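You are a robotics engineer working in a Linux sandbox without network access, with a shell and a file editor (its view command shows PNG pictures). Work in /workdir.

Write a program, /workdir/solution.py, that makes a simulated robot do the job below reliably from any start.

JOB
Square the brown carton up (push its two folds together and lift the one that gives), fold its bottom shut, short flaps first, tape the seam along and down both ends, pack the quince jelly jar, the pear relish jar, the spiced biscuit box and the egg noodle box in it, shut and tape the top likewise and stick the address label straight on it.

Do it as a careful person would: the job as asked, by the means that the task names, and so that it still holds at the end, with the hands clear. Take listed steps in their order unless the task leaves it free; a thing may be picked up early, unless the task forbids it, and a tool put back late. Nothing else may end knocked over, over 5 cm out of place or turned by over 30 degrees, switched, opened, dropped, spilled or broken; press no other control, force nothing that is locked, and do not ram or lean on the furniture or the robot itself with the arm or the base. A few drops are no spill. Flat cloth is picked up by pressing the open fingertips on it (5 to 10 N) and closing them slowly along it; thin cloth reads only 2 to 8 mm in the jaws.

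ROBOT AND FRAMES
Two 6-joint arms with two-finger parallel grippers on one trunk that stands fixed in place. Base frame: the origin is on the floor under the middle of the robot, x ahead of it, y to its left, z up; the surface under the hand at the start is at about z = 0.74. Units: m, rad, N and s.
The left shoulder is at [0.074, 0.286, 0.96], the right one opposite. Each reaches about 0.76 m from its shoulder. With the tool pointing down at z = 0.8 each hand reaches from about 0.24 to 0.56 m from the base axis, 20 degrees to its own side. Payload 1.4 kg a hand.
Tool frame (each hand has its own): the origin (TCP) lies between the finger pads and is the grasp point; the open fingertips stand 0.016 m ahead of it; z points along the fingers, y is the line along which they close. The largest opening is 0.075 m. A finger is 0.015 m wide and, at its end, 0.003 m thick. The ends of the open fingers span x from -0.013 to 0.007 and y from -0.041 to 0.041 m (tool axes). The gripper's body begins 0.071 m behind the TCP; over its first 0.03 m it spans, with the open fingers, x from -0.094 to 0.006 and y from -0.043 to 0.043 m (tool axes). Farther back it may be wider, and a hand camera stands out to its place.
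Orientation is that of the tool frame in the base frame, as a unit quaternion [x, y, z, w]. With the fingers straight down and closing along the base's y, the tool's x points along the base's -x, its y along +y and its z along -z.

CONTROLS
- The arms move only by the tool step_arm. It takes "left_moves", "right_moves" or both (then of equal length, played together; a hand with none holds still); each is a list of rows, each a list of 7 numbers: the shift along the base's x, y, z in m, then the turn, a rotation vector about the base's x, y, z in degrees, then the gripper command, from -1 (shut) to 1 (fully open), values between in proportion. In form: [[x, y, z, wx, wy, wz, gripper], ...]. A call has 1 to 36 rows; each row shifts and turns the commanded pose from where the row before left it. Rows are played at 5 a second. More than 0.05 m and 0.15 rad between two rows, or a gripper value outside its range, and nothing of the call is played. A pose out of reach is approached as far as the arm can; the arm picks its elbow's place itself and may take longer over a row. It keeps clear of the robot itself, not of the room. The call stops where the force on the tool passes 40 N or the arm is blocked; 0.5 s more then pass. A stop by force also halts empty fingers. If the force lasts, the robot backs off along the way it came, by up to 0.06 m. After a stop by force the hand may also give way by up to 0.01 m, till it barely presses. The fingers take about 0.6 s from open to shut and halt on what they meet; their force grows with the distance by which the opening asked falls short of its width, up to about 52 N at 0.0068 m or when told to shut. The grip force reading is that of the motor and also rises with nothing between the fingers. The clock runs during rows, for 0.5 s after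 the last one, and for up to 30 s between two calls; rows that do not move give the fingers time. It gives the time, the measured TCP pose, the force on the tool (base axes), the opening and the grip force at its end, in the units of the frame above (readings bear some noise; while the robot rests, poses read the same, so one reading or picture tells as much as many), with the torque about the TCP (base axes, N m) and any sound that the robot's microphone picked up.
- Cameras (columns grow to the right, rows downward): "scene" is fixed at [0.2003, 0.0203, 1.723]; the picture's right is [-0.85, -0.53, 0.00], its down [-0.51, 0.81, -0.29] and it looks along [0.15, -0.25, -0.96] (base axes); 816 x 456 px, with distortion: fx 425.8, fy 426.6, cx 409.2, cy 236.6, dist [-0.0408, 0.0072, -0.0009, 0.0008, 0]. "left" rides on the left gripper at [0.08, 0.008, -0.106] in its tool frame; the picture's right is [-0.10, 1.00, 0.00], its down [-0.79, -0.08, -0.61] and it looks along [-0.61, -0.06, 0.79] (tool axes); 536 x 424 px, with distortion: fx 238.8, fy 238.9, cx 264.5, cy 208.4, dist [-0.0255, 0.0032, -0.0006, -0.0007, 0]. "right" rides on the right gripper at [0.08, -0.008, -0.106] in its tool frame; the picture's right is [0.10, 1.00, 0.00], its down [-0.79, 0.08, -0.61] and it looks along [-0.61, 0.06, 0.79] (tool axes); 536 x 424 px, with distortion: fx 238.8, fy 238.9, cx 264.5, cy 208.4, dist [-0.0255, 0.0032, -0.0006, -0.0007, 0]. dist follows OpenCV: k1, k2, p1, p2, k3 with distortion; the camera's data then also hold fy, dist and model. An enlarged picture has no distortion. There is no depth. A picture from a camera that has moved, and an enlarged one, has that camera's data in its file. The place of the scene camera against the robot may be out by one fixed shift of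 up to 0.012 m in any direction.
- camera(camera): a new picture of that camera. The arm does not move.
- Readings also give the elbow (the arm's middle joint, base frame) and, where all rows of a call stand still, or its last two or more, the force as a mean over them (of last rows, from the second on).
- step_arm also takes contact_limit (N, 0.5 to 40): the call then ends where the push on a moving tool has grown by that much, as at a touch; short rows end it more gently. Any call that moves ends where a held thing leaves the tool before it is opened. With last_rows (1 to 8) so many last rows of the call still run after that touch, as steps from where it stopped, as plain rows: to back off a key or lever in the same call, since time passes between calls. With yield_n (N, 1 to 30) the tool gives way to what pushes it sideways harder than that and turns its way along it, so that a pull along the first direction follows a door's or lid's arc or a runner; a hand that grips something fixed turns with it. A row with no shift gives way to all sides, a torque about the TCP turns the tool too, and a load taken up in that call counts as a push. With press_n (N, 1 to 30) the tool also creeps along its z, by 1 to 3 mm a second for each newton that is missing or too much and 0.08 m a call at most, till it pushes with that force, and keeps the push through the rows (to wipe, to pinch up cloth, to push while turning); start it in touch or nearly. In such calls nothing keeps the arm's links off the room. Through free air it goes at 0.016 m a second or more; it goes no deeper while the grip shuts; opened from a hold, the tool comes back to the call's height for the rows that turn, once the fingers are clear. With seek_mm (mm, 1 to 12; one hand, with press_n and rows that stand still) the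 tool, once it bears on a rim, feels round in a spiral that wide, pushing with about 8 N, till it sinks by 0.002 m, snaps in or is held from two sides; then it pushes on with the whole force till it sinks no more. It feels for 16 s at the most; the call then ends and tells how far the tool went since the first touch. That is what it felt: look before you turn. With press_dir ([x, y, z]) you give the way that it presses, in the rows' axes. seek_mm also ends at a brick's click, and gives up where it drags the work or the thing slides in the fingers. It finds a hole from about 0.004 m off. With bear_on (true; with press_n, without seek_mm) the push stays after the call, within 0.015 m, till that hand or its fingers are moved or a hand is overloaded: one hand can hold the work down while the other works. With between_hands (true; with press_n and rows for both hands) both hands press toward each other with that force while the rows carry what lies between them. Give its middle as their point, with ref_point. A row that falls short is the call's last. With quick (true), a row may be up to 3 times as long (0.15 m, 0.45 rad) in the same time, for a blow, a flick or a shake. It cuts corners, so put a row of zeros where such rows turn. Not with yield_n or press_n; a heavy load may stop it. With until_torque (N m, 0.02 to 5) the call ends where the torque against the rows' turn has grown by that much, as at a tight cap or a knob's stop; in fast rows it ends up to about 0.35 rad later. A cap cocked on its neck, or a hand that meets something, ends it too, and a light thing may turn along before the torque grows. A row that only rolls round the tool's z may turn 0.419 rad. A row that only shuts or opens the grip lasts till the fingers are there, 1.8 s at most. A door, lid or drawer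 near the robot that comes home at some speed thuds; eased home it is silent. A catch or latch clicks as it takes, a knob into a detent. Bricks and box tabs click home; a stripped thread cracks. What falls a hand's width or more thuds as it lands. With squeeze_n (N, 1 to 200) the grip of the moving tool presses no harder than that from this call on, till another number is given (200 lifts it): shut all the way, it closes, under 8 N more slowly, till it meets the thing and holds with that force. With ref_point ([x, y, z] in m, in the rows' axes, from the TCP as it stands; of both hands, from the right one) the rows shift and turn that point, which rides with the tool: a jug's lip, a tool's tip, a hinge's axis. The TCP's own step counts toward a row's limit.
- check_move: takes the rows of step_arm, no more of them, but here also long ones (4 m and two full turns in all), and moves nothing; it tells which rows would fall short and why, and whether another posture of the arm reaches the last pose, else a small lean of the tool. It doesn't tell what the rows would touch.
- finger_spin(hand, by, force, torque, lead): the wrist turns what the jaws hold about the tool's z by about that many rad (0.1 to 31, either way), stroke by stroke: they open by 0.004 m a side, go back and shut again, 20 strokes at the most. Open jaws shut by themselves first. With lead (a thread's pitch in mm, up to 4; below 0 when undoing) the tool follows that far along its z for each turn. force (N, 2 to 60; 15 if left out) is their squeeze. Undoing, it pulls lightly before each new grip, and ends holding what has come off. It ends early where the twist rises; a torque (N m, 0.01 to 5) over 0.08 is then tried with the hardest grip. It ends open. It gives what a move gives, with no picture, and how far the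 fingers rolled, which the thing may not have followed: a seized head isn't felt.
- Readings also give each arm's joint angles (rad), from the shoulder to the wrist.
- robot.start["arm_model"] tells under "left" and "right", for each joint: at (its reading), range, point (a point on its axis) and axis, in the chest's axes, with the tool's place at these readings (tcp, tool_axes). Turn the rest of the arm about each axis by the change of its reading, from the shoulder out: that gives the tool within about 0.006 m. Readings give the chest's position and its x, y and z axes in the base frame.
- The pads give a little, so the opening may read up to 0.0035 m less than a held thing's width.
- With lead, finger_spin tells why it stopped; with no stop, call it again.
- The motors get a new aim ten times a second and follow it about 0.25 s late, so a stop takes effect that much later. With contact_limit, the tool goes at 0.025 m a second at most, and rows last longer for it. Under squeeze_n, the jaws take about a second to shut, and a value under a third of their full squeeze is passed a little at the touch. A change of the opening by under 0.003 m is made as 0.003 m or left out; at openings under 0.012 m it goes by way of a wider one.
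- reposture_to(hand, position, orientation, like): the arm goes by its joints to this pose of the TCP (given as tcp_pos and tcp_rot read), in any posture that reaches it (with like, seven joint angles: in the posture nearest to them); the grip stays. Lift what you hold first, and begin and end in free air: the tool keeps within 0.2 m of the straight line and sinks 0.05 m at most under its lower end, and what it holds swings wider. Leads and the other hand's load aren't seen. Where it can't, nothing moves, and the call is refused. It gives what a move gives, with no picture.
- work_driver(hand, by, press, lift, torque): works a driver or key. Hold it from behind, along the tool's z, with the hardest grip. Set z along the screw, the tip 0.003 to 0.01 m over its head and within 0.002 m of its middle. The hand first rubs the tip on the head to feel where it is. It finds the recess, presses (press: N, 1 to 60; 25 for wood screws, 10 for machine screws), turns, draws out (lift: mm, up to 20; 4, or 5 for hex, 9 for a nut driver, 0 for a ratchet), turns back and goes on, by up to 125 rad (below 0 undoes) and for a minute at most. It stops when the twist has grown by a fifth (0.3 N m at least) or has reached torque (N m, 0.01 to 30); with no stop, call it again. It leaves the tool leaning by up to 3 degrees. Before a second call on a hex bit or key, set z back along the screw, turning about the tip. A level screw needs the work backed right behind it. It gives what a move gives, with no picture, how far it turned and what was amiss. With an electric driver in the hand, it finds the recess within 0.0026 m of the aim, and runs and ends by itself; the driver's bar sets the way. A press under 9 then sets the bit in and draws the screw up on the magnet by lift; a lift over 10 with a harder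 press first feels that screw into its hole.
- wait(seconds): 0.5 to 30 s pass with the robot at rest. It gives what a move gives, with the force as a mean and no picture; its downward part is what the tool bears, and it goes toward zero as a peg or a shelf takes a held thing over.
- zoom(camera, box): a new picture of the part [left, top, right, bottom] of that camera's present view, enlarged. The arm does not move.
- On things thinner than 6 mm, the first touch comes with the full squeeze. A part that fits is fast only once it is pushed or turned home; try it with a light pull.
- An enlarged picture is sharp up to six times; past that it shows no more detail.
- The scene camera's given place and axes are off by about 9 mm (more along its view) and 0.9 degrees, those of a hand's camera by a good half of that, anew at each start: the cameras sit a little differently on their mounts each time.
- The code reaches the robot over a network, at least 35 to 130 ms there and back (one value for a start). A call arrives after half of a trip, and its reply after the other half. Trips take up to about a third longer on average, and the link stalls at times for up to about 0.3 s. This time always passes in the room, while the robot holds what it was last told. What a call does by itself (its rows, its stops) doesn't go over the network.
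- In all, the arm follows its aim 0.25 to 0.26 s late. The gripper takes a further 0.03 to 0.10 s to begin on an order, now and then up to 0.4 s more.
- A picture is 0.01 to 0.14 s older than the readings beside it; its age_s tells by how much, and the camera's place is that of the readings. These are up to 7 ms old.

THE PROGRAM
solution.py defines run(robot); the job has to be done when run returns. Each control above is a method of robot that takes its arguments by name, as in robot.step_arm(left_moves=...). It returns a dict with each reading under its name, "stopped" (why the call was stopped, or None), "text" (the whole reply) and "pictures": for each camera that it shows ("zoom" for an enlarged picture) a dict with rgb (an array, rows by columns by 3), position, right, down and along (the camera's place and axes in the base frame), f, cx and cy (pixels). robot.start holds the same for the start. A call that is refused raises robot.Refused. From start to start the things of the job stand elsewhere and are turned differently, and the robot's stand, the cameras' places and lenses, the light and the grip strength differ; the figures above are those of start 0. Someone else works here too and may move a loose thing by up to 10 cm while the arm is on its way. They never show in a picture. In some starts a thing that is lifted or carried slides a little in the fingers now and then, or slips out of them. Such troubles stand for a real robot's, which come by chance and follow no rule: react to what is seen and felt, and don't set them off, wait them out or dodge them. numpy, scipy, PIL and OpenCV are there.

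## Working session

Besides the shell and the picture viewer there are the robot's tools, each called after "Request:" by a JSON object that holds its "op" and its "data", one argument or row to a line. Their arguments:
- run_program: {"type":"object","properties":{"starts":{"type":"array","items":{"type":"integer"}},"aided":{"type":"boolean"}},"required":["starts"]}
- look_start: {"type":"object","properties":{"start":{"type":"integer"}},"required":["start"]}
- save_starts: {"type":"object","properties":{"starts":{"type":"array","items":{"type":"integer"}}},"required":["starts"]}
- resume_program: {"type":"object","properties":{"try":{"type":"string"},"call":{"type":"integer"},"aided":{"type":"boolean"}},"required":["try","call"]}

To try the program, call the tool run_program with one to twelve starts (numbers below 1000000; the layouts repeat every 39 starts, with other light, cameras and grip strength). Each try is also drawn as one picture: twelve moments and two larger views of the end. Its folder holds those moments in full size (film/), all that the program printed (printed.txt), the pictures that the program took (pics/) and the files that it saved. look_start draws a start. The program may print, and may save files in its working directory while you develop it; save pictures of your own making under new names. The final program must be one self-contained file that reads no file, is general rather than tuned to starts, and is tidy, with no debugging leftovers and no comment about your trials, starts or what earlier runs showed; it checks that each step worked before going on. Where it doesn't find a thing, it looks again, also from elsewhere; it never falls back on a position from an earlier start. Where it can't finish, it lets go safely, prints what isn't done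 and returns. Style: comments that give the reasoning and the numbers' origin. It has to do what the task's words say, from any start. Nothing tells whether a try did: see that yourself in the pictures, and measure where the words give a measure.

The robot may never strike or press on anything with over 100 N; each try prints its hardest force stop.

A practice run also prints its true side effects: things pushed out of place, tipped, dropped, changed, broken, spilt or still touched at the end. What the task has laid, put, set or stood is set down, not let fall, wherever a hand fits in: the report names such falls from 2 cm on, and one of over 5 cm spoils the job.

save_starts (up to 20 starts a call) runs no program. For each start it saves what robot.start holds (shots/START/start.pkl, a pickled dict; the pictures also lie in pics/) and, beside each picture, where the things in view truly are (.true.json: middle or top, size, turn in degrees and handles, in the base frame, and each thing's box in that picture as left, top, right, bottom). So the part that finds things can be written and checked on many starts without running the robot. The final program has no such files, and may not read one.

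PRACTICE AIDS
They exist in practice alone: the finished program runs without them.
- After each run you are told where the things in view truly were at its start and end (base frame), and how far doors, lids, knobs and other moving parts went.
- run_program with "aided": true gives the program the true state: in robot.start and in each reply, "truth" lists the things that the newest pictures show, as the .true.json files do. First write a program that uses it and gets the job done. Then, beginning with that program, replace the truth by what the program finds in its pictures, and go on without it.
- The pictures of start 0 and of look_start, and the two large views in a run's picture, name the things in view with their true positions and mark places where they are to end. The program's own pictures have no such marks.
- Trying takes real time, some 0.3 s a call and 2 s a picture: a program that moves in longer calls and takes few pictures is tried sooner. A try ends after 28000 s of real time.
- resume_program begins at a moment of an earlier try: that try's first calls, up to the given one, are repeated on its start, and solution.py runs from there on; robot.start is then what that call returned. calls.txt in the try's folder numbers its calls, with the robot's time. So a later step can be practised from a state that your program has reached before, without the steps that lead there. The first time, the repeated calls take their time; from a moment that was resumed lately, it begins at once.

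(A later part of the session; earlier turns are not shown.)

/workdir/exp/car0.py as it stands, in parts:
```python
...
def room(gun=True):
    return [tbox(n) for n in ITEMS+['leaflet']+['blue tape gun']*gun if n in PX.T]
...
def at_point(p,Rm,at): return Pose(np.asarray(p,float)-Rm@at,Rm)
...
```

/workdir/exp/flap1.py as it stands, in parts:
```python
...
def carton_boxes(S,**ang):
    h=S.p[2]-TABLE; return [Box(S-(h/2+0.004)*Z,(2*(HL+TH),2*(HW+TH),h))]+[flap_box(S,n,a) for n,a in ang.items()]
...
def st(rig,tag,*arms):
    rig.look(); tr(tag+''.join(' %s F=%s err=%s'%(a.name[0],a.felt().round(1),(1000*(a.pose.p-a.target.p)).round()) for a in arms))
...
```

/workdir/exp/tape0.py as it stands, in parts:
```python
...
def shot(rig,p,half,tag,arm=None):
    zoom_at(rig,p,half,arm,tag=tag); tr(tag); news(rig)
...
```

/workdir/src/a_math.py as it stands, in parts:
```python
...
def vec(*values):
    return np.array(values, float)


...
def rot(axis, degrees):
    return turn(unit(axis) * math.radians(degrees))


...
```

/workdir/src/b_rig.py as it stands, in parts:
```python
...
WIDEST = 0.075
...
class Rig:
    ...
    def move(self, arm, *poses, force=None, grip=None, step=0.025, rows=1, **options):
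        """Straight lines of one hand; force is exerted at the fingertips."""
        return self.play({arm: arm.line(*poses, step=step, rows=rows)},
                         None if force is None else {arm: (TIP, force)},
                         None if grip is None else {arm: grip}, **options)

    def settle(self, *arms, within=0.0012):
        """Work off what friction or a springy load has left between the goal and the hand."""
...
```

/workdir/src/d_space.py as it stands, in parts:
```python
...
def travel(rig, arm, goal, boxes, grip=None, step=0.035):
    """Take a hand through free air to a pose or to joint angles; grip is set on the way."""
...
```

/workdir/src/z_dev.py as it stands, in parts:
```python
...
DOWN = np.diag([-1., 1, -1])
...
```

```bash
cd /workdir; cat src/c_calib.py src/d_space.py src/z_dev.py
```

```text
# ---------------------------------------------------------------- calibration
# The joints' zeros are out by a few degrees, which puts a hand some 2 cm off. Pictures of the
# table from a few postures of each arm pin them down, and the three cameras' mounts as well.

# Outline of the open gripper in its own camera's picture, with a margin.
OWN_GRIPPER = np.array([[200, 155], [45, 285], [40, 350], [100, 424], [450, 424], [495, 335], [455, 265],
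                        [340, 150], [305, 175], [305, 295], [225, 295], [235, 175]])


def features(view):
    """Lines of sight, RootSIFT descriptors and colours of a picture's features."""
    grey = cv2.cvtColor(view.rgb, cv2.COLOR_RGB2GRAY)
    grey = (255 * (grey / 255) ** 0.7).astype(np.uint8)  # lifts the faint pattern of the table
    mask = np.full(grey.shape, 255, np.uint8)
    if view.arm:
        cv2.fillPoly(mask, [OWN_GRIPPER], 0)
    sift = cv2.SIFT_create(2500, contrastThreshold=0.01, enable_precise_upscale=True)
    keys, words = sift.detectAndCompute(grey, mask)
    pixels = np.array([k.pt for k in keys])
    column, row = pixels.astype(int).T
    return view.sight(pixels), np.sqrt(words / words.sum(1, keepdims=True)), cv2.blur(view.rgb, (5, 5))[row, column]


def pair_up(words_a, words_b):
    """Indices of features that are each other's clearly best match."""
    alike = words_a @ words_b.T
    best = alike.argmax(1)
    second, first = np.sqrt(np.maximum(2 - 2 * np.partition(alike, -2, axis=1)[:, -2:], 0)).T
    good = (first < 0.8 * second) & (alike.argmax(0)[best] == np.arange(len(best)))
    return np.nonzero(good)[0], best[good]


class Survey:
    """Bundle adjustment of the views.

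    Unknowns: for each arm 6 joint offsets and the shift and turn of its camera (12 each), the
    shift and turn of the scene camera (6), and 6 small joint errors for each view."""

    def __init__(self, views):
        self.views = views
        self.given = [view.pose for view in views]
        self.x = np.zeros(30 + 6 * len(views))
        # Spreads: from the stated errors of joints and mounts, and the joints' play.
        arm = [0.04] * 6 + [0.003] * 3 + [0.005] * 3
        self.spread = np.array(arm * 2 + [0.008] * 3 + [0.012] * 3 + [0.002] * 6 * len(views))
        self.sights, words, self.colours = zip(*map(features, views))
        pairs = [(i, j, *pair_up(words[i], words[j])) for i in range(len(views)) for j in range(i)]
        self.matches = np.array([(i, a, j, b) for i, j, As, Bs in pairs if len(As) >= 10 for a, b in zip(As, Bs)])

    def cameras(self, x):
        """Camera places, axes, and the derivatives of their shifts and turns by x."""
        places, frames, slopes = [], [], np.zeros((len(self.views), 6, len(x)))
        for k, view in enumerate(self.views):
            if view.arm:
                at, own = 6 + 6 * view.arm.side, 30 + 6 * k
                points, spins, tool = chain(view.arm.side, view.q + x[at:at + 6] + x[own:own + 6])
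                pose = tool @ self.shifted(view.arm.mount, x[at + 6:at + 12])
                joints = np.hstack([np.cross(spins, pose.p - points), spins]).T
                slopes[k, :, at:at + 6] = slopes[k, :, own:own + 6] = joints
                slopes[k, :, at + 6:at + 12] = np.kron(np.eye(2), tool.R)
            else:
                pose = self.shifted(self.given[k], x[24:30])
                slopes[k, :, 24:30] = np.eye(6)
            places.append(pose.p)
            frames.append(pose.R)
        return np.array(places), np.array(frames), slopes

    @staticmethod
    def shifted(pose, by):
        return Pose(pose.p + by[:3], turn(by[3:]) @ pose.R)

    def rough(self):
        """Fit the joint offsets so that matched lines of sight meet; keep the matches that do."""
        i, a, j, b = self.matches.T
        sight_a, sight_b = (np.array([unit(self.sights[v][k]) for v, k in zip(vs, ks)]) for vs, ks in ((i, a), (j, b)))
        free = np.r_[0:6, 12:18]

        def misses(offsets):
            self.x[free] = offsets
            places, frames, _ = self.cameras(self.x)
            ray_a, ray_b = np.einsum("nij,nj->ni", frames[i], sight_a), np.einsum("nij,nj->ni", frames[j], sight_b)
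            base = places[j] - places[i]
            side_a, side_b = np.cross(base, ray_a), np.cross(base, ray_b)
            return 240 * (side_a * ray_b).sum(1) / np.sqrt((side_a ** 2 + side_b ** 2).sum(1) + 1e-9)

        offsets = np.zeros(12)
        for pixels in (15, 6, 3):
            offsets = least_squares(lambda o: np.r_[misses(o), o / 0.03], offsets, loss="cauchy", f_scale=pixels).x
        self.matches = self.matches[np.abs(misses(offsets)) < 7]

    def tracks(self):
        """Groups of (view, feature) that show one and the same point."""
        group = {}
        for i, a, j, b in self.matches.tolist():
            one, other = group.setdefault((i, a), [(i, a)]), group.setdefault((j, b), [(j, b)])
            if not {v for v, _ in one} & {v for v, _ in other}:
                one += other
                group.update((seen, one) for seen in other)
        return [t for t in {id(t): t for t in group.values()}.values() if len(t) >= 3]

    def adjust(self):
        """Gauss-Newton on the pixel errors; returns how many features fit in each view."""
        tracks = self.tracks()
        view, point = np.array([(v, n) for n, t in enumerate(tracks) for v, _ in t]).T
        sight = np.array([self.sights[v][k] for t in tracks for v, k in t])
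        focal = np.array([v.f for v in self.views])[view]
        # Points on the green table, or on the tan boards and flat carton, have a known height.
        red, green, _ = np.array([np.mean([self.colours[v][k] for v, k in t], 0) for t in tracks]).T
        level = np.where(red > 1.15 * green, BOARD + 0.0015, TABLE)
        level_spread = np.where(red > 1.15 * green, 0.003, 0.002)

        def summed(values):
            total = np.zeros((len(tracks),) + values.shape[1:])
            np.add.at(total, point, values)
            return total

        places, frames, _ = self.cameras(self.x)
        rays = np.einsum("nij,nj->ni", frames[view], sight / np.linalg.norm(sight, axis=1)[:, None])
        across = np.eye(3) - rays[:, :, None] * rays[:, None, :]
        P = np.linalg.solve(summed(across) + 1e-9 * np.eye(3), summed(across @ places[view][:, :, None]))[..., 0]
        for pixels in (8, 8, 5, 5, 3, 3, 2, 2, 1.5, 1, 1, 1, 0.7, 0.7, 0.7, 0.7):
            places, frames, slopes = self.cameras(self.x)
            away = P[point] - places[view]
            c = np.einsum("nji,nj->ni", frames[view], away)
            error = (c[:, :2] / c[:, 2:] - sight[:, :2]) * focal[:, None]
            size = np.linalg.norm(error, axis=1)
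            weight = (c[:, 2] > 0.05) / (1 + (size / pixels) ** 2) / 0.4 ** 2  # features are good to 0.4 px
            lens = np.concatenate([np.broadcast_to(np.eye(2), (len(c), 2, 2)), -(c[:, :2] / c[:, 2:])[..., None]], 2)
            by_point = lens @ frames[view].transpose(0, 2, 1) * (focal / c[:, 2])[:, None, None]
            by_camera = np.concatenate([-by_point, np.cross(by_point, away[:, None])], 2)
            H_point = summed(np.einsum("n,nai,naj->nij", weight, by_point, by_point)) + 10 * np.eye(3)
            g_point = summed(np.einsum("n,nai,na->ni", weight, by_point, error))
            if pixels <= 1:
                height = P[:, 2] - level
                flat = (np.abs(height) < 0.012) & (P[:, 0] > 0.22) & (P[:, 0] < 0.9) & (np.abs(P[:, 1]) < 0.8)
                pull = flat / (level_spread ** 2 + height ** 2)
                H_point[:, 2, 2] += pull
                g_point[:, 2] += pull * height
            by_x = np.einsum("nai,nij->naj", by_camera, slopes[view]) * np.sqrt(weight)[:, None, None]
            mixed = summed(np.einsum("nai,naj->nij", by_point * np.sqrt(weight)[:, None, None], by_x))
            solved = np.linalg.solve(H_point, mixed)
            by_x = by_x.reshape(-1, len(self.x))
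            H = by_x.T @ by_x - np.tensordot(mixed, solved, ((0, 1), (0, 1))) + np.diag(self.spread ** -2)
            g = (by_x.T @ (error * np.sqrt(weight)[:, None]).ravel() - np.einsum("tij,ti->j", solved, g_point)
                 + self.x / self.spread ** 2)
            step = -np.linalg.solve(H, g)
            P -= np.linalg.solve(H_point, g_point[..., None])[..., 0] + solved @ step
            self.x += step
        self.doubt = np.linalg.inv(H)
        self.points = P[summed(size < 1) >= 3]
        return np.bincount(view[size < 1], minlength=len(self.views))

    def apply(self, rig):
        places, frames, _ = self.cameras(self.x)
        for view, given, place, frame in zip(self.views, self.given, places, frames):
            view.pose = Pose(place, frame)
            if not view.arm:
                rig.scene_error = view.pose @ given.inv()
        for arm in rig.arms:
            at = 6 + 6 * arm.side
            arm.offset, arm.mount = self.x[at:at + 6].copy(), self.shifted(arm.mount, self.x[at + 6:at + 12])
            arm.goal = arm.goal + arm.offset


# Postures (degrees) for the survey, the same for both arms: every joint takes a wide range of
# angles, the table stays in view, and the hand keeps 0.09 m above the tallest thing on it.
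SURVEY = np.radians([[-25, -20, 120, 60, 60, -80], [30, 35, 75, 80, 115, -65], [55, 25, 105, 75, 135, -100],
                     [60, 0, 135, 10, 135, -55], [55, 45, 50, 80, 120, 35], [30, 15, 90, 80, 110, 90],
                     [-10, 5, 130, 15, 35, 85], [-35, 25, 105, 80, 50, 70]])
PARKED = np.radians([-55, -10, 100, 75, 90, 0])  # out to the side, clear of the work and of the scene camera


def calibrate(rig):
    """Find the joint offsets and camera mounts; returns the views with their true poses."""
    rig.play({arm: joint_line(arm.side, arm.goal, PARKED) for arm in rig.arms})
    views = [rig.look()]
    for arm in rig.arms:
        for q in SURVEY:
            rig.play({arm: joint_line(arm.side, arm.goal, q, step=0.04) + [q]})
            views.append(rig.look(arm))
        rig.play({arm: joint_line(arm.side, arm.goal, PARKED)})
    survey = Survey(views)
    survey.rough()
    fitting = survey.adjust()
    print("calibration:", fitting, np.degrees(survey.x[:6]).round(2), np.degrees(survey.x[12:18]).round(2))
    survey.apply(rig)
    rig.landmarks = survey.points
    return views


# ---------------------------------------------------------------- keeping clear
# The arms are covered with balls (rows of x, y, z, radius) and the room with boxes.

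class Box:
    def __init__(self, pose, size):
        self.pose, self.half = pose, np.asarray(size, float) / 2

    def gaps(self, balls):
        beyond = np.abs((balls[:, :3] - self.pose.p) @ self.pose.R) - self.half
        return np.linalg.norm(np.maximum(beyond, 0), axis=1) + np.minimum(beyond.max(1), 0) - balls[:, 3]

    def corners(self):
        return self.pose @ (self.half * [[x, y, z] for x in (-1, 1) for y in (-1, 1) for z in (-1, 1)])


TABLE_TOP = Box(Pose((0.7, 0, TABLE - 0.05)), (1.05, 3, 0.1))
CHEST = Box(Pose((0, 0, 0.85)), (0.27, 0.8, 0.14))


def string_of(start, end, radius, count):
    return np.column_stack([np.linspace(start, end, count), np.full(count, radius)])


def placed(pose, balls):
    return np.column_stack([pose @ balls[:, :3], balls[:, 3]])


# A finger is a flat triangle, straight along x = 0.006: its z, how far it spans toward -x, and
# half its thickness. The inner face is at y = 0.
FINGER = np.vstack([string_of((0.006 - half, half, z), (half - span, half, z), half, 2 + int(span / 0.018))
                    for z, span, half in ((0.0145, 0.008, 0.0015), (0.007, 0.014, 0.002), (0, 0.02, 0.0025),
                                          (-0.01, 0.029, 0.004), (-0.02, 0.038, 0.005), (-0.03, 0.049, 0.007),
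                                          (-0.042, 0.062, 0.009), (-0.063, 0.096, 0.0125))])
PALM = np.vstack([string_of((-0.082, y, -0.085), (-0.008, y, -0.085), 0.016, 5) for y in (-0.03, 0, 0.03)]
                 + [string_of((-0.044, 0, -0.11), (-0.044, 0, -0.14), 0.032, 2), [[-0.083, 0, -0.103, 0.017]],
                    string_of((0, 0, -0.125), (0.06, 0, -0.125), 0.011, 4), [[0.085, 0, -0.12, 0.021]]])


def hand_balls(width):
    finger = FINGER + (0, width / 2, 0, 0)
    return np.vstack([finger, finger * (1, -1, 1, 1), PALM])


def arm_balls(arm, q, width=None):
    """Balls round the hand, what it holds, the wrist and the forearm; and round the upper arm."""
    points, spins, tool = chain(arm.side, q)
    hand = placed(tool, np.vstack([hand_balls(arm.grip if width is None else width), arm.held]))
    wrist = string_of(points[4] - 0.03 * spins[4], points[4] + 0.03 * spins[4], 0.036, 3)
    return (np.vstack([hand, wrist, string_of(points[3], points[2], 0.05, 6)]),
            string_of(points[1], points[2], 0.05, 6))


def ball_gap(these, those):
    return (np.linalg.norm(these[:, None, :3] - those[:, :3], axis=2) - these[:, 3:] - those[:, 3]).min()


def clearance(arm, q, boxes, others=None, width=None):
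    """The least gap between the arm and the boxes, its own upper arm and the balls others."""
    balls, upper = arm_balls(arm, q, width)
    gaps = [box.gaps(balls).min() for box in boxes] + [ball_gap(balls[:-6], upper) + 0.02]
    if others is not None:
        near = others[np.linalg.norm(others[:, :3] - balls[0, :3], axis=1) < 0.6]
        gaps += [ball_gap(balls, near) - 0.01] if len(near) else []
    return min(gaps)


def find_way(arm, start, end, boxes, others):
    """Joint-space corners of a free way from start to end (RRT-Connect, then shortened).

    It keeps 0.03 m off everything, less only as it nears an end that is itself closer."""
    reach = vec(0.45, 0.4, 0.35, 0.22, 0.18, 0.1 + 0.15 * bool(len(arm.held)))  # m of travel per rad
    ends = [(q, clearance(arm, q, boxes, others) - 0.003) for q in (start, end)]

    def free(q):
        wanted = min([0.03] + [gap + 0.15 * norm((q - at) * reach) for at, gap in ends])
        return clearance(arm, q, boxes, others) >= wanted

    def open_between(a, b):
        count = 1 + int(norm((b - a) * reach) / 0.015)
        return all(free(a + (b - a) * k / count) for k in sorted(range(1, count + 1), key=lambda k: -(k & -k)))

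    if open_between(start, end):
        return [start, end]
    chance = np.random.default_rng(0)
    trees = [[[start]], [[end]]]
    for attempt in range(1500):
        mine, theirs = trees[attempt % 2], trees[1 - attempt % 2]
        aim = start + (end - start) * chance.random() + chance.normal(size=6) * chance.uniform(0.03, 0.2) / reach
        aim = np.clip(aim, RANGE[:, 0] + arm.offset + (0, 0, 0.4, 0, 0, 0), RANGE[:, 1] + arm.offset)
        branch = min(mine, key=lambda b: norm((b[-1] - aim) * reach))
        new = branch[-1] + (aim - branch[-1]) * min(1, 0.12 / norm((aim - branch[-1]) * reach))
        if not open_between(branch[-1], new):
            continue
        mine.append(branch + [new])
        meeting = min(theirs, key=lambda b: norm((b[-1] - new) * reach))
        if open_between(new, meeting[-1]):
            way = (mine[-1] + meeting[::-1])[::-1 if attempt % 2 else 1]
            short = [0]
            while short[-1] < len(way) - 1:
                short.append(next((k for k in range(len(way) - 1, short[-1] + 1, -1)
                                   if open_between(way[short[-1]], way[k])), short[-1] + 1))
            return [way[k] for k in short]
    raise Trouble(f"the {arm.name} arm finds no free way")


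def travel(rig, arm, goal, boxes, grip=None, step=0.035):
    """Take a hand through free air to a pose or to joint angles; grip is set on the way."""
    end = arm.solve(goal) if isinstance(goal, Pose) else goal
    other = rig.left if arm is rig.right else rig.right
    grip0, arm.grip = arm.grip, max(arm.grip, grip or 0)
    way = find_way(arm, arm.goal, end, [TABLE_TOP, CHEST, *boxes], np.vstack(arm_balls(other, other.goal)))
    arm.grip = grip0
    path = [q for a, b in zip(way, way[1:]) for q in joint_line(arm.side, a, b, step) + [b]]
    if not rig.play({arm: path}, grips=None if grip is None else {arm: grip}):
        raise Trouble(f"the {arm.name} arm was stopped on its way")


# ================================================================ dev harness
import json, os, pickle, sys, types, traceback, time
np.set_printoptions(precision=4, suppress=True, linewidth=170)
DRY = False
DOWN = np.diag([-1., 1, -1])


TMAP = Pose((-0.005, -0.004, 0), rot(Z, -1.25))


def tmap(x):
    x = dict(x)
    for k in ('centre', 'pivot', 'top', 'handles'):
        if k in x: x[k] = (TMAP @ x[k]).round(4).tolist()
    if 'axis' in x: x['axis'] = (TMAP.R @ x['axis']).tolist()
    if 'yaw' in x: x['yaw'] += heading(TMAP.R[:, 0])
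    return x


class Proxy:
    def __init__(s, robot):
        s.r, s.start, s.n, s.T, s.t, s.Refused = robot, robot.start, 0, {}, robot.start['time_s'], robot.Refused
        s.note(robot.start)

    def note(s, rep):
        s.now = {x['name'].replace('brown carton ', ''): tmap(x) for x in rep.get('truth') or []}
        s.T.update(s.now); s.t = rep.get('time_s', s.t)

    def __getattr__(s, name):
        def call(**kw):
            rep = getattr(s.r, name)(**kw); s.n += 1; s.note(rep)
            t = rep['text']
            if rep.get('stopped'): print(f'   [{s.n}] STOP', rep['stopped'][:150])
            if 'out of reach' in t and name == 'step_arm':
                i = t.index('out of reach'); print(f'   [{s.n}] SHORT', t[max(0, i - 12):i + 170].replace('\n', ' '))
            for l in t.split('\n'):
                if any(k in l for k in ('sound', 'heard', 'thud', 'click', 'microphone')): print(f'   [{s.n}] SOUND', l[:150])
            return rep
        return call


def _register():
    m = sys.modules.setdefault('sol', types.ModuleType('sol'))
    for k, v in list(globals().items()):
        if isinstance(v, type) and v.__module__ in (__name__, 'builtins', 'sol') and k not in dir(__builtins__):
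            v.__module__ = 'sol'; setattr(m, k, v)


def ck(name, rig, st=None):
    _register(); r = rig.robot; rig.robot = None
    pickle.dump((rig, st, r.n, r.T), open(f'ck_{name}.pkl', 'wb')); rig.robot = r
    print(f'== ck {name} call {r.n} t={r.t}')


def begin(robot, path=None):
    global PX
    PX = Proxy(robot); _register()
    if path and robot.start['time_s'] > 0:
        rig, st, PX.n, T = pickle.load(open('/workdir/runs/' + path, 'rb')); rig.robot = PX; PX.T = {**T, **PX.T}
        for a in rig.arms: a.__dict__.setdefault('held', np.zeros((0, 4))); a.__dict__.setdefault('force', None)
        return rig, st
    return Rig(PX), None


def tg(name):
    x = PX.now.get(name)
    return x and {k: x[k] for k in x if k in ('centre', 'yaw', 'tilt', 'handles', 'foot_top_z', 'now')}


def tr(tag=''):
    s = f'{tag} [{PX.n}]'; x = PX.now.get('brown carton')
    if x: s += f" C={x['centre']} yaw={x['yaw']} tilt={x['tilt']}"
    for n, x in sorted(PX.now.items()):
        if 'now' in x: s += f" {''.join(w[0] for w in n.split())}={x['now']:.0f}"
    print(s)


def show(arm, tag='', at=TIP):
    print(f'{tag} [{PX.n}] {arm.name[0]} p={arm.pose.p} err={np.round(1000 * (arm.pose.p - arm.target.p), 1)} '
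          f'rerr={np.degrees(rotvec(arm.pose.R @ arm.target.R.T)).round(1)} F={arm.felt(at).round(1)} w={arm.width}')


def jgo(rig, arm, pose, grip=None, **kw):
    return rig.play({arm: joint_line(arm.side, arm.goal, arm.solve(pose), **kw)}, grips=None if grip is None else {arm: grip})


def zoom_at(rig, p, half, arm=None, tag=None):
    v = View(PX.start['pictures'][arm.name if arm else 'scene']) if not hasattr(rig, 'proto') else rig.proto[arm.name if arm else 'scene']
    v.pose = arm.pose @ arm.mount if arm else rig.scene_error @ rig.scene
    u = v.project(p); hh = half * v.f / ((np.asarray(p) - v.pose.p) @ v.pose.R[:, 2]); W, H = v.size; hh = min(hh, H / 2); hw = hh * W / H
    u = np.clip(u, (hw, hh), (W - hw, H - hh))
    z = rig.look(arm, [u[0] - hw, u[1] - hh, u[0] + hw, u[1] + hh])
    if tag: keep(z, tag)
    return z


def keep(view, tag):
    cv2.imwrite(f'k{PX.n:03d}_{tag}.jpg', view.rgb[..., ::-1], [cv2.IMWRITE_JPEG_QUALITY, 92]); return view


def eye_pose(arm, eye, at):
    best = None
    for a in range(0, 360, 15):
        T = Pose(eye, axes(np.asarray(at) - eye, x=X + 0.01 * Y) @ rot(Z, a)) @ arm.mount.inv(); q = inverse(arm.side, T)
        if q is None: continue
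        m = min(arm.room(q), 0.4) - 0.1 * abs(q[5])
        if best is None or m > best[0]: best = m, T
    return best[1]


def mark(view, pts, col=(255, 0, 0)):
    for u in view.project(np.array(pts)).reshape(-1, 2):
        if abs(u).max() < 5000: cv2.drawMarker(view.rgb, (int(round(u[0])), int(round(u[1]))), col, cv2.MARKER_CROSS, 9, 1)
    return view


def hand_marks(view, arm):
    w = arm.width / 2
    return mark(view, arm.pose @ np.array([[x, s * y, z] for s in (1, -1) for x, y, z in ((0.006, w, 0.015), (-0.008, w, 0.015), (0.006, w + 0.025, -0.06), (-0.096, w + 0.025, -0.06))] + [[0.085, 0, -0.125]]))


LOG = []
_play = Rig.play
def _logged(self, paths, *a, **k):
    r = _play(self, paths, *a, **k)
    for arm in paths:
        LOG.append((PX.n, arm.side, inverse(arm.side, arm.aim), arm.read, arm.lead.copy(), arm.trim.copy(), arm.push.copy(), bool(arm.carried), arm.goal - arm.q))
    if not DRY: pickle.dump(LOG, open('log.pkl', 'wb'))
    return r
Rig.play = _logged
```

```bash
cd /workdir; for f in car0 flap1 gun0 tape0 e26 turn0; do echo "#### $f"; cat exp/$f.py; done
```

```text
#### car0
def tbox(name,grow=0):
    t=PX.T[name]; return Box(Pose(t['centre'],rot(Z,t['yaw'])),np.array(t['size'])+grow)
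ITEMS=['quince jelly jar','pear relish jar','spiced biscuit box','egg noodle box','label feeder']
def room(gun=True):
    return [tbox(n) for n in ITEMS+['leaflet']+['blue tape gun']*gun if n in PX.T]
def tfresh(rig):
    rig.look(); return PX.T
def tphi():
    for n,f in (('right wall',1),('left wall',1),('back wall',-1)):
        if n in PX.now: return PX.now[n]['now'] if f>0 else 180-PX.now[n]['now']
def tcar():
    c=PX.T['brown carton']; return Pose(c['centre'],rot(Z,c['yaw']))
def tK():
    """front wall frame of the lying carton"""
    f=PX.T['front bottom flap']; e=-unit(f['axis']); a=cross(Z,e)
    return Pose(np.array(f['pivot'])+0.0505*a,np.column_stack([e,a,Z]))
def lean(az,tilt,roll=0):
    """tool pointing along azimuth az, tilt from straight down; roll 0 = camera under/behind, +90 = camera to the right"""
    h=rot(Z,az)@X; z=h*sin(tilt)-Z*cos(tilt)
    return axes(z,x=-h*cos(tilt)-Z*sin(tilt))@rot(Z,-roll)
def at_point(p,Rm,at): return Pose(np.asarray(p,float)-Rm@at,Rm)
def lowest(Rm,w=0):
    c=np.array([[x,s*(w/2+0.003),0.016] for x in(-0.008,0.006) for s in(1,-1)]); z=(c@Rm.T)[:,2]
    return c[z<z.min()+0.0005].mean(0)
def other(rig,arm): return rig.left if arm is rig.right else rig.right
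def best_of(rig,arm,cands,boxes,width=None,want=0.012,mate=True,say=9):
    """cands: (key, poses). returns key, poses with best joint room / clearance"""
    o=other(rig,arm); ob=np.vstack(arm_balls(o,o.goal)) if mate else None; best=None
    for key,poses in cands:
        qs=[inverse(arm.side,p) for p in poses]; r=min(arm.room(q) for q in qs)
        if r<0: continue
        c=min(clearance(arm,q,boxes,ob,width) for q in qs); s=min(r/0.15,1)+min(c/want,1)*2+0.05*r+c
        if os.environ.get('ALL'): print('   cand',key[:say],round(r,2),round(c,3),np.degrees(min(qs,key=arm.room)).round())
        if best is None or s>best[0]: best=s,key,poses,r,c
    if best is None: raise Trouble('no candidate')
    print('best',best[1][:say],'room %.2f clear %.3f'%best[3:]); return best[1],best[2]
def foremost(Rm,d,w=0):
    c=np.array([[x,s*(w/2+0.003),0.016] for x in(-0.008,0.006) for s in(1,-1)]); z=(c@Rm.T)@d
    return c[z>z.max()-0.0005].mean(0)
#### flap1
HL,HW,HH,TH,FL=0.095,0.0675,0.0505,0.0035,0.0685
def stand_up(rig,B,boxes,end,depth):
    """B: lying box frame (x right, y forward); end: level frame on the table; depth: rim height when standing."""
    L=rig.left; hinge=vec(0,-HH,HW+TH/2); diag=math.hypot(depth,2*HW)
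    H0=Pose(B@hinge,B.R); H1=Pose(end@vec(0,HW+TH/2,depth),end.R@rot(X,-90)); top=Pose(end@vec(0,0.01,diag+0.012),H1.R)
    down=[Pose(end@vec(0,0.01+(HW+TH/2-0.01)*s,diag+0.012-(diag+0.014-depth)*s**1.5),H1.R) for s in np.linspace(0,1,7)[1:]]
    cands=[]; back=Pose(-0.045*Y); grip=vec(0,-FL+0.014,0)
    for dl in (10,20):
      bent=H0@Pose(R=rot(X,-dl)); first=Pose(H0@grip,bent.R)@Pose(-grip)
      up=[bent.toward(top,s)+0.02*math.sin(math.pi*s)*Z for s in np.linspace(0,1,13)]
      for gam in (50,57,65):
            z=vec(sin(gam),cos(gam),0); g=Pose(grip-0.01*X,axes(z,x=cross(Z,z)))
            cands.append(((dl,gam,g,first,up),[f@g for f in [first]+up[::3]+down[-1:]]+[first@back@g,H1@back@g]))
    (_,_,g,first,up),_=best_of(rig,L,cands,boxes+[TABLE_TOP,CHEST],0.04,mate=False,say=2)
    car=Box(B,(0.21,0.24,0.143))
    travel(rig,L,first@back@g,boxes+[car],grip=0.045); rig.settle(L); rig.move(L,first@g,step=0.012); rig.settle(L); show(L)
    rig.move(L,first.toward(up[0],0.7)@g,grip=0.008,rows=6); rig.move(L,up[0]@g,grip=0,rows=3,squeeze_n=15); show(L,'pinched'); rig.look(); tr()
    rig.move(L,*[f@g for f in up[1:]],step=0.02); rig.look(); tr('hang'); show(L)
    rig.move(L,*[f@g for f in down],step=0.008); rig.settle(L); rig.look(); tr('down'); show(L)
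    rig.move(L,L.target,force=-4*Z,rows=3); rig.look(); tr('pressed'); show(L)
    return g
def flap_frame(S,name,angle):
    """origin on the hinge, x along it, y out of the outer face, z along the flap"""
    across=rot(Z,-getattr(S,'skew',0))@Y; short=name in('left','right')
    p={'left':-X*(HL+TH/2),'right':X*(HL+TH/2),'near':-across*(HW+TH/2),'far':across*(HW+TH/2)}[name]
    out={'left':cross(Z,across),'right':cross(across,Z),'near':-Y,'far':Y}[name]
    return S@Pose(p-0.004*short*Z,axes(Z*cos(angle)-out*sin(angle),y=out*cos(angle)+Z*sin(angle)))
def flap_box(S,n,a): return Box(flap_frame(S,n,a)@Pose(FL/2*Z),(2*(HW if n in('left','right') else HL),TH,FL))
def carton_boxes(S,**ang):
    h=S.p[2]-TABLE; return [Box(S-(h/2+0.004)*Z,(2*(HL+TH),2*(HW+TH),h))]+[flap_box(S,n,a) for n,a in ang.items()]
def on_flap(S,name,angle,Rm,side,r=0.055,off=0,at=None):
    F=flap_frame(S,name,angle); k=S.R[:,1 if name in('left','right') else 0]; p=F@vec(0,TH/2+off,r)
    return at_point(p+F.R[:,0]*(side-(p-S.p)@k)/(F.R[:,0]@k),Rm,foremost(Rm,-F.R[:,1]) if at is None else at)
def fpush(S,name,angle,f): return -f*flap_frame(S,name,angle).R[:,1]
def tstand(rim,S0=None):
    k='bottom' if rim>0.12 else 'top'; P={}; es=[]
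    for n,x in PX.now.items():
        if n.endswith(k+' flap'):
            P[n.split()[0]]=np.array(x['pivot'])
            if n.split()[0] in('front','back'): e=unit(x['axis']); es.append(-e*np.sign(e[1]))
    if DRY or not es: S=S0+0; S.skew=getattr(S0,'skew',12); return S
    e=unit(np.mean(es,0)*(1,1,0)); w=cross(Z,e)
    if 'front' in P and 'back' in P:
        p=(P['front']+P['back'])/2; d=P['back']-P['front']; d*=np.sign(d@w); skew=math.degrees(math.atan2(d@e,d@w))
    else:
        skew=90-tphi(); n=[n for n in P if n in('front','back')][0]; across=rot(Z,-skew)@w
        p=P[n]+across*(HW+TH/2)*np.sign((S0.p-P[n])@w)
    S=Pose(p,np.column_stack([e,w,Z])); S.skew=skew; print('rim',p,'yaw %.1f skew %.1f'%(heading(e),skew)); return S
def sweep(rig,arm,S,name,P,a0,a1,f,step=8):
    A=np.linspace(a0,a1,2+int(abs(a1-a0)/step))[1:]
    return rig.play({arm:[arm.solve(P(a)) for a in A]},{arm:[(TIP,fpush(S,name,a,f)) for a in A]})
def plan_push(rig,arm,S,name,angles,boxes,sides,r=0.056,mate=True,hand=0):
    """orientation and side for pushing a flap through the angles"""
    o=other(rig,arm); ob=np.vstack(arm_balls(o,o.goal)) if mate else None; best=[]; mid=on_flap(S,name,45,np.eye(3),0).p
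    az0=heading(mid-vec(0.06,-0.3*arm.side,0)); H=hand_balls(hand); body=H[H[:,2]<-0.015]; fb=[flap_box(S,name,a) for a in angles]
    inward=-flap_frame(S,name,0).R[:,1]; sq=heading(inward)
    for az in range(-120,121,20):
      for t in (10,20,30,40,50):
        R0=lean(az0+az,t)
        for ro in range(-180,180,15):
          Rm=R0@rot(Z,ro)
          for sd in sides:
            s=9
            for a,f in zip(angles,fb):
                T=on_flap(S,name,a,Rm,sd(a),r); c=min(f.gaps(placed(T,body)).min()*3,*(b.gaps(placed(T,H)).min() for b in boxes))
                s=min(s,c/0.015)
                if s<0.1: break
                q=inverse(arm.side,T); s=min(s,arm.room(q)/0.15)
                if s<0.1: break
                if mate: s=min(s,(ball_gap(arm_balls(arm,q,hand)[0],ob)-0.005)/0.015)
            if s>=0.1: best.append((s,az0+az,t,ro,Rm,sd))
    if not best: raise Trouble('no push')
    s,az,t,ro,Rm,sd=max(best,key=lambda b:b[0]); print('push',arm.name,name,len(best),'score %.2f az %.0f tilt %d roll %d side %.3f'%(s,az,t,ro,sd(90)))
    return lambda a,off=0: on_flap(S,name,a,Rm,sd(a),r,off)
def plan_pinch(rig,arm,S,name,boxes,sides,gams):
    F=flap_frame(S,name,0); e=S.R[:,0]; cands=[]
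    for sd in sides:
        for gam in gams:
            for sg in (1,-1):
                z=-Z*cos(gam)-e*sin(gam); T=Pose(F@((FL-0.014)*Z)+sd*e,axes(z,y=sg*F.R[:,1]))
                if flap_box(S,name,0).gaps(placed(T,PALM)).min()>0.006: cands.append(((sd,gam,sg),[T,T+0.04*Z]))
    return best_of(rig,arm,cands,boxes,0.03)[1]
def pinch_shut(rig,arm,**k):
    rig.move(arm,arm.target,grip=0.008,rows=4); rig.move(arm,arm.target,grip=0,rows=3,squeeze_n=25,**k)
def st(rig,tag,*arms):
    rig.look(); tr(tag+''.join(' %s F=%s err=%s'%(a.name[0],a.felt().round(1),(1000*(a.pose.p-a.target.p)).round()) for a in arms))
def swing(rig,arm,S,name,gr,a0,a1,press=4,step=7):
    A=np.linspace(a0,a1,2+int(abs(a1-a0)/step))[1:]
    return rig.move(arm,*[flap_frame(S,name,a)@gr for a in A],force=-press*Z)
def short_pinch(S,name,t=15):
    F=flap_frame(S,name,0); ac=S.R@rot(Z,-getattr(S,'skew',0))@Y
    return F.inv()@Pose(F@((FL-0.012)*Z)-0.035*ac,axes(-Z*cos(t)+ac*sin(t),x=-ac))
def prefold(rig,S,name,gr):
    R=rig.right; swing(rig,R,S,name,gr,0,56); st(rig,'prefolded',R); swing(rig,R,S,name,gr,56,26,2,10)
    rig.move(R,R.target,grip=0.025,rows=3); rig.move(R,R.target@Pose(-0.04*Z),step=0.015); st(rig,'released',R)
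def press_shorts(rig,S,boxes):
    L,R=rig.arms; e=S.R[:,0]; car=carton_boxes(S,left=25,right=25,near=0,far=0); longs=car[3:]
    Rr=S.R@axes(vec(0,sin(24),-cos(24)),x=-Y); outer=vec(-0.001,np.sign(Rr[:,1]@e)*0.038,0.016)
    def PR(a,off=0): return on_flap(S,'right',a,Rr,0.02,0.057,off,outer)
    def PL(k,a,off=0): return on_flap(S,'left',a,lean(heading(e)+k[0],k[1],k[2]),k[3],k[4],off)
    Rb=np.vstack(arm_balls(R,R.solve(PR(90)),WIDEST)); best=[]
    for k in [(az,t,ro,sd,r) for az in(-10,0,10,20) for t in(40,50,60) for ro in (-30,0,30) for sd in(-0.03,-0.015,0) for r in (0.045,)]:
        qs=[inverse(-1,PL(k,a)) for a in(20,55,92)]; r=min(L.room(q) for q in qs)
        if r>0.1: best.append((min(clearance(L,q,boxes+longs,Rb,0) for q in qs),k))
    c,k=max(best); print('L',k,c,'R-longs',[round(clearance(R,R.solve(PR(a)),longs,width=WIDEST),3) for a in (20,50,90)])
    travel(rig,R,PR(25,0.015),boxes+car,grip=WIDEST); travel(rig,L,PL(k,25,0.015),boxes+car,grip=0); rig.settle(L,R)
    s=np.linspace(0,1,15)[1:]; al=np.interp(s,(0,0.45,0.8,1),(22,58,92,92)); ar=np.interp(s,(0,0.45,0.8,1),(22,58,72,92)); f=lambda a: 2.3*np.clip((a-25)/30,0,1)
    rig.play({L:L.line(PL(k,22),rows=3),R:R.line(PR(22),rows=3)})
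    for part in (slice(0,6),slice(6,11),slice(11,14)):
        rig.play({L:[L.solve(PL(k,a)) for a in al[part]],R:[R.solve(PR(a)) for a in ar[part]]},{L:[(TIP,fpush(S,'left',a,f(a))) for a in al[part]],R:[(outer,fpush(S,'right',a,f(a))) for a in ar[part]]}); st(rig,'push',L,R)
    rig.play({R:[R.goal]*3,L:L.line(L.target+0.02*Z-0.01*e,rows=3)},{R:(TIP,-4.2*Z)}); rig.move(L,L.target+0.03*Z-0.06*e); rig.settle(R); st(rig,'R holds',R)
def fold_long(rig,S,name,boxes,top=75):
    L,R=rig.arms; e=S.R[:,0]; F=flap_frame(S,name,0); cands=[]
    for gam in (50,60,70,80):
        for x in (-0.082,-0.075):
            z=e*sin(gam)-Z*cos(gam); gr=F.inv()@Pose(F@(0.05*Z)+x*e,axes(z,x=-Z))
            cands.append(((gam,x,gr),[flap_frame(S,name,a)@gr for a in (0,40,top)]+[F@gr@Pose(-0.05*Z)]))
    (_,_,gr),_=best_of(rig,L,cands,boxes+carton_boxes(S),0.004,say=2)
    travel(rig,L,F@gr@Pose(-0.045*Z),boxes+carton_boxes(S,**{name:0}),grip=0.03); rig.settle(L); rig.move(L,F@gr,step=0.015); rig.settle(L); pinch_shut(rig,L); st(rig,'pinched',L)
    swing(rig,L,S,name,gr,0,35,3); st(rig,'35',L); swing(rig,L,S,name,gr,35,top,3); st(rig,'top',L); return gr
def release_long(rig,S,name,gr,top=75):
    L=rig.left; swing(rig,L,S,name,gr,top,45,1,10); rig.move(L,L.target,grip=0.025,rows=3); rig.move(L,L.target@Pose(-0.05*Z),step=0.015); st(rig,'released',L)
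def hold_longs(rig,S,boxes,x=-0.03,tilt=55):
    L=rig.left; e=S.R[:,0]; Rm=lean(heading(e),tilt); at=vec(0.006,0,0.016)
    def P(h): return at_point(S.p+x*e+h*Z,Rm,at)
    travel(rig,L,P(0.075),boxes+carton_boxes(S,near=45,far=45),grip=0.062); rig.settle(L)
    rig.move(L,P(0.04),step=0.012); rig.move(L,P(0.002),grip=0.024,force=-8*Z,step=0.006); st(rig,'L holds',L)
#### gun0
ROLLER=vec(0.143,-0.052,0)
GUNW=5.7
def gwork(d,th):
    u=-d*cos(th)-Z*sin(th); v=-d*sin(th)+Z*cos(th)
    return np.column_stack([u,v,cross(u,v)])
def ggrasp(al,sg,u0=-0.06,w0=0): return Pose((u0,-0.0175,w0),axes(vec(sin(al),0,-cos(al)),x=sg*vec(cos(al),0,sin(al))))
def gunpose():
    g=PX.T['blue tape gun']; return Pose(g['centre'],rot(Z,g['yaw']))
def shut(rig,arm,to,rows):
    rig.play({arm:[arm.goal]*rows},grips={arm:to})
def tgun(arm,tag=''):
    g=PX.now.get('blue tape gun')
    if g: print(tag,'gun centre in tool',arm.pose.inv()@np.array(g['centre']),g['yaw'],g['tilt'])
def gun_grab(rig,G,gr,boxes):
    R=rig.right; T=G@gr
    travel(rig,R,T+0.06*Z,boxes,grip=0.05); rig.settle(R); rig.move(R,T,step=0.015); rig.settle(R); shut(rig,R,0.02,6); shut(rig,R,0,2)
    R.carried=[(gr.inv()@vec(0.005,0,0),-5.4*Z)]
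def gun_fetch(rig,boxes):
    R=rig.right; rig.play({R:[R.goal]},squeeze_n=200); rig.look(); G=gunpose(); gr=ggrasp(0,-1,-0.085,-0.002)
    gun_grab(rig,G,gr,boxes); rig.move(R,G@gr+0.03*Z,step=0.01)
    G2=G.turned(rot(Z,35-heading(G.R[:,0])),G@vec(0.03,0.01,0))-0.04*X+0.015*Y; T=G2@gr
    rig.move(R,T+0.03*Z); rig.move(R,T,step=0.008); R.carried=[]; shut(rig,R,0,2); shut(rig,R,0.05,6); rig.move(R,T+0.06*Z); rig.look()
    print('gun at',tg('blue tape gun'),G2.p); G2=G2 if DRY else gunpose(); gr=ggrasp(0,1,-0.06,-0.002)
    gun_grab(rig,G2,gr,boxes); rig.move(R,G2@gr+0.07*Z,step=0.015); rig.settle(R); rig.look(); tgun(R,'lift'); print(gr.inv().p)
    R.held=placed(gr.inv(),np.vstack([string_of((-0.14,-0.0175,0),(-0.03,-0.0175,0),0.024,5),[[0.03,0.01,0,0.06]],string_of((0.09,-0.03,0),(0.135,-0.04,0),0.034,2)]))
    return gr
#### tape0
class Roller:
    def __init__(s,rig,S,gr,p,th):
        s.rig,s.S,s.gr,s.at,s.p,s.th=rig,S,gr,gr.inv()@ROLLER,np.array(p,float),th; s.F=np.zeros(3)
    def P(s,p,th): return Pose(s.S@p,gwork(-s.S.R[:,0],th))@Pose(-ROLLER)@s.gr
    def go(s,*way,step=0.008,tag='',**kw):
        R=s.rig.right; path=[]; fs=[]
        for p,th,F in way:
            p=np.array(p,float); F=np.array(F,float); n=int(max(norm(p-s.p)/step,abs(th-s.th)/5,1))+1
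            for k in range(1,n+1):
                path.append(R.solve(s.P(s.p+(p-s.p)*k/n,s.th+(th-s.th)*k/n))); fs.append((s.at,s.S.R@(s.F+(F-s.F)*k/n)))
            s.p,s.th,s.F=p,th,F
        s.rig.play({R:path},{R:fs},**kw); L=s.rig.left
        print(f'{tag} [{PX.n}] th={th} want={p} roller={(s.S.inv()@(R.pose@s.at))} F={(R.felt(s.at)@s.S.R).round(1)} FL={(L.felt()@s.S.R).round(1)}')
KNOWN=set()
def news(rig):
    for n,x in PX.now.items():
        if n not in KNOWN and KNOWN or 'tape' in n and 'gun' not in n: print('  NEW',x)
    KNOWN.update(PX.T)
def shot(rig,p,half,tag,arm=None):
    zoom_at(rig,p,half,arm,tag=tag); tr(tag); news(rig)
def heard(rig,w): return w in (rig.reply.get('heard') or '')
def plan_touch(rig,arm,stations,boxes,width=0,follow=(0,),mate=None):
    """stations: (point, push direction, turn so far, boxes of the work)"""
    H=hand_balls(width); body=H[H[:,2]<-0.012]; az0=heading(stations[0][0]-vec(0.06,-0.3*arm.side,0)); best=(0.05,None)
    def pose(R0,k,p,d,a): Rm=rot(Z,k*a)@R0; return at_point(p,Rm,foremost(Rm,d,width))
    for az in range(-180,180,30):
      for t in (5,15,30,45,60):
        for ro in range(-90,91,45):
          R0=lean(az0+az,t,ro)
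          for k in follow:
            s=2
            for p,d,a,work in stations[::-1]:
                T=pose(R0,k,p,d,a); q=inverse(arm.side,T); s=min(s,arm.room(q)/0.15)
                if s>best[0]: s=min(s,min(b.gaps(placed(T,body)).min() for b in work)/0.006)
                if s>best[0]: s=min(s,clearance(arm,q,boxes,mate,width)/0.015)
                if s<=best[0]: break
            else: best=s,(R0,k),(az0+az,t,ro,k)
    if best[1] is None: raise Trouble('no touch')
    print('touch',arm.name,'%.2f'%best[0],best[2]); return lambda p,d,a=0: pose(*best[1],p,d,a)
def spin_stroke(rig,S,boxes,centre,by):
    sg=np.sign(by)
    L,R=rig.arms; k=round(wrap(heading(S.R[:,0])-20*0)/90); A=S.R@rot(Z,-90*k); hx,hy=(HL+TH,HW+TH) if k%2==0 else (HW+TH,HL+TH)
    def frame(s): return Pose(S.p+s*(vec(*centre,S.p[2])-S.p),rot(Z,by*s)@A)
    def station(arm,s,off=0):
        F=frame(s); return F@vec(-sg*arm.side*(hx+off),-arm.side*(hy-0.02),-0.028),sg*arm.side*F.R[:,0],by*s
    car=lambda s: carton_boxes(Pose(frame(s).p,frame(s).R@rot(Z,90*k))); P={}
    for arm in (R,L): P[arm]=plan_touch(rig,arm,[(*station(arm,s),car(s)) for s in (0,0.33,0.67,1)]+[(*station(arm,0,0.015),car(0))],boxes+[TABLE_TOP,CHEST],follow=(0,0.5,1))
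    if rig.robot is None: return
    for arm in (R,L): travel(rig,arm,P[arm](*station(arm,0,0.015)),boxes+car(0),grip=0)
    rig.settle(L,R); rig.play({a:a.line(P[a](*station(a,0)),rows=4) for a in rig.arms})
    for part in np.linspace(0,1,19)[1:].reshape(2,-1):
        rig.play({a:[a.solve(P[a](*station(a,s))) for s in part] for a in rig.arms}); st(rig,'spin',L,R)
    rig.play({a:a.line(P[a](*station(a,1,0.015)),P[a](*station(a,1,0.02))+0.06*Z,step=0.015) for a in rig.arms})
    return Pose(frame(1).p,rot(Z,by)@S.R)
def gun_down(rig,G,gr,boxes):
    R=rig.right; T=G@gr; travel(rig,R,T+0.06*Z,boxes); rig.settle(R); rig.move(R,T,step=0.01); R.carried=[]; R.held=np.zeros((0,4)); shut(rig,R,0,2); shut(rig,R,0.05,6); rig.move(R,T+0.06*Z); rig.look(); print('gun at',tg('blue tape gun'),G.p)
#### e26
def run(robot):
    rig,(S,gr)=begin(robot,'034_start28/ck_ready.pkl'); L,R=rig.arms; e=S.R[:,0]; news(rig)
    g=Roller(rig,S,gr,(0.1385,0,-0.04),125); xw=HL+TH+0.01; zt=0.007; y=0.005; O=(0,0,0)
    def trial(tag,way):
        for p,th in way:
            g.go(((p[0],y,p[1]),th,O),tag=tag)
            if heard(rig,'snap'): print('  CUT',tag,p,th); return True
    def stick(x0,x1,th=60):
        g.go(((x0,y,0.025),th,O),step=0.02); g.go(((x0,y,zt),th,O),((x0,y,zt),th,(0,0,-6)),((x1,y,zt),th,(0,0,-6)),tag='stick')
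    g.go(((0.14,y,0.04),100,O),step=0.02); stick(0.068,0.045)
    c=trial('A',[((0.045,0.014),70),((0.015,0.014),100),((0.01,0.012),115),((0.01,0.012),125),((0.01,0.012),132),((0.01,0.013),139),((-0.005,0.013),139)]); shot(rig,S.p,0.13,'A')
    rig.move(L,L.target+0.015*Z,rows=3); rig.move(L,L.target+0.03*Z-0.12*e); travel(rig,L,PARKED,room(False)+carton_boxes(S)); rig.look(); tr('Loff')
    stick(0.03,0.02); trial('B',[((0.02,h),60) for h in (0.05,0.08,0.11,0.14,0.17)]+[((0.02+x,0.17),80) for x in (0.05,0.1,0.15,0.2,0.25)])
    stick(0.0,-0.015); trial('C',[((-0.015,0.016),60),((0.015,0.016),60),((0.04,0.016),60),((0.04,0.016),40),((0.04,0.016),20),((0.07,0.016),20),((0.12,0.016),20),((0.13,-0.02),50)])
    g.go(((g.p[0],y,0.04),60,O),step=0.02)
    stick(-0.03,-0.068); trial('D',[((-0.068,0.014),70),((-0.13,0.012),90),((-0.135,0.008),105),((-0.135,0.004),115)]+[((-0.135,h),115) for h in (-0.003,-0.01,-0.017)]+[((-0.16,-0.017),115)]); shot(rig,S.p,0.13,'D')
    g.go(((g.p[0],y,0.05),100,O),((0.2,y,0.05),100,O),step=0.025,tag='back'); shot(rig,S.p,0.13,'back')
    G=Pose((0.4285,-0.5796,0.777),rot(Z,34.75)); gun_down(rig,G,gr,room(False)+carton_boxes(S)); S=tstand(0.17,S); ck('gundown',rig,(S,G))
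    for k in range(2):
        S=spin_stroke(rig,S,room(),(0.42,-0.19),90); print('want',S.p,heading(S.R[:,0])); rig.look(); tr('spun')
        if not DRY:
            c=PX.now.get('brown carton')
            if c: S=Pose(vec(*c['centre'][:2],S.p[2])+rot(Z,c['yaw'])@Y*(HW+TH/2),rot(Z,c['yaw'])); print('is',S.p,c['yaw'])
#### turn0
HL,HW,HH,TH=0.095,0.0675,0.0505,0.0035
def turn_over(rig,B,boxes,ext,P,hang,end,sense=-1,F=5):
    """B: box frame (x=e, y forward, z up) at its centre; ext=((ymin,ymax),(zmin,zmax)); P=(y,z) of the pivot; end: level frame under the centre afterwards."""
    L,R=rig.arms
    cs=np.array([[0,y,z] for y in ext[0] for z in ext[1]]); E=vec(0,ext[0][sense<0],ext[1][0]); piv=vec(0,*P)
    last=Pose(end.p,end.R@rot(X,90*sense)); last.p[2]=TABLE-(cs@last.R.T)[:,2].min()
    def rolled(th): return last.turned(rot(end.R[:,0],sense*(th-90)),last@E)
    def raised(s):
        Rm=B.toward(end,s).R@rot(X,sense*hang*s); p=(1-s)*(B@piv)+s*(rolled(hang)@piv); f=at_point(p,Rm,piv); f.p[2]=TABLE-(cs@Rm.T)[:,2].min()+0.012*min(1,4*s); return f
    up=[raised(s) for s in np.linspace(0,1,13)]; down=[rolled(t) for t in np.linspace(hang,90,8)]
    stages=[(f,f.R) for f in up]+[(f,down[0].R) for f in down]
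    grips={}
    for arm in rig.arms:
        s=arm.side; cands=[]
        for beta in (35,45,55):
          for p0 in range(-10,81,15):
            for ro in (0,90,-90):
                n=vec(0,sin(p0),-cos(p0)); Rm=axes(-s*X*cos(beta)+n*sin(beta),y=cross(X,n)*s)@rot(Z,ro); c=foremost(Rm,-s*X)
                def pose(f,Rf,o=0,Rm=Rm,c=c,s=s): return at_point(f@(piv+s*(HL+TH+o)*X),Rf@Rm,c)
                cands.append(((beta,p0,ro,pose,c),[pose(*x) for x in stages[::6]+stages[-1:]]+[pose(*stages[k],0.025) for k in (0,-1)]))
        k,_=best_of(rig,arm,cands,boxes+[TABLE_TOP,CHEST],0,mate=False,say=3,want=0.02); grips[arm]=k[3:]
    car=Box(Pose(B@vec(0,np.mean(ext[0]),np.mean(ext[1])),B.R),(2*HL+2*TH,np.ptp(ext[0]),np.ptp(ext[1])))
    for arm in rig.arms: travel(rig,arm,grips[arm][0](*stages[0],0.025),boxes+[car],grip=0)
    rig.settle(L,R)
    def both(st,o,f,rows=1,press=0):
        rig.play({arm:arm.line(*[grips[arm][0](*x,o) for x in st],step=1,rows=rows) for arm in rig.arms},
                 {arm:[(grips[arm][1],-arm.side*f*x[0].R[:,0]-press*Z) for x in st for _ in range(rows)] if len(st)>1 else (grips[arm][1],-arm.side*f*st[0][0].R[:,0]-press*Z) for arm in rig.arms})
    cl,cr=grips[L][1],grips[R][1]
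    def say(tag): print(tag,f'[{PX.n}] span={norm(L.pose@cl-R.pose@cr):.4f} L',np.round(1000*(L.pose.p-L.target.p),1),L.felt(cl).round(1),'R',np.round(1000*(R.pose.p-R.target.p),1),R.felt(cr).round(1)); rig.look(); tr('    ')
    both(stages[:1],0,0,5); say('touch'); both(stages[:1],0,F,3); say('squeeze')
    
    for k in (1,3,5,7,10):
        both(stages[k:k+2+(k>6)],0,F,2); say(f'up {k}')
        if not DRY and norm(L.pose@cl-R.pose@cr)<0.188: both(stages[k+1:k+2],0.03,0,4); return None
    pass; zoom_at(rig,up[-1].p,0.2,tag='hang'); both(stages[13:14],0,F,3,1); both(stages[14:],0,F,2,1.5); say('down')
    both(stages[-1:],0,0,3); both(stages[-1:],0.025,0,3); say('free')
    return last
```

```bash
cd /workdir; python3 - <<'E'
s=open('exp/e26.py').read()
i=s.index("    for k in range(2):")
s=s[:i]+'''    car=carton_boxes(S)
    def V(a,h,dx=0): return at_point(S.p+h*Z+dx*Y,rot(Z,a)@DOWN,vec(0,0,0.016))
    travel(rig,R,V(-20,0.03),room()+car,grip=WIDEST); rig.settle(R); rig.move(R,V(-20,0.003),step=0.008); rig.move(R,V(-20,0.003),force=-7*Z,rows=3); st(rig,'press',R)
    rig.move(R,V(25,0.003),force=-7*Z,step=0.02); st(rig,'roll45',R)
    rig.move(R,V(25,0.003),force=-14*Z,rows=3); rig.move(R,V(-20,0.003),force=-14*Z,step=0.02); st(rig,'rollback',R)
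    rig.move(R,V(-20,0.003),force=-6*Z,rows=3); rig.move(R,V(-20,0.003,-0.04),force=-6*Z-2*Y,step=0.008); st(rig,'drag',R)
    rig.move(R,V(-20,0.05,-0.04)); shot(rig,S.p,0.13,'end')
'''
open('exp/e26.py','w').write(s)
E
./mk.sh exp/car0.py exp/flap1.py exp/gun0.py exp/tape0.py exp/e26.py; python3 tools/dry.py 2>&1 | tail -22 | cut -c1-170
```

```text
built
dry run ok, robot time 122
```

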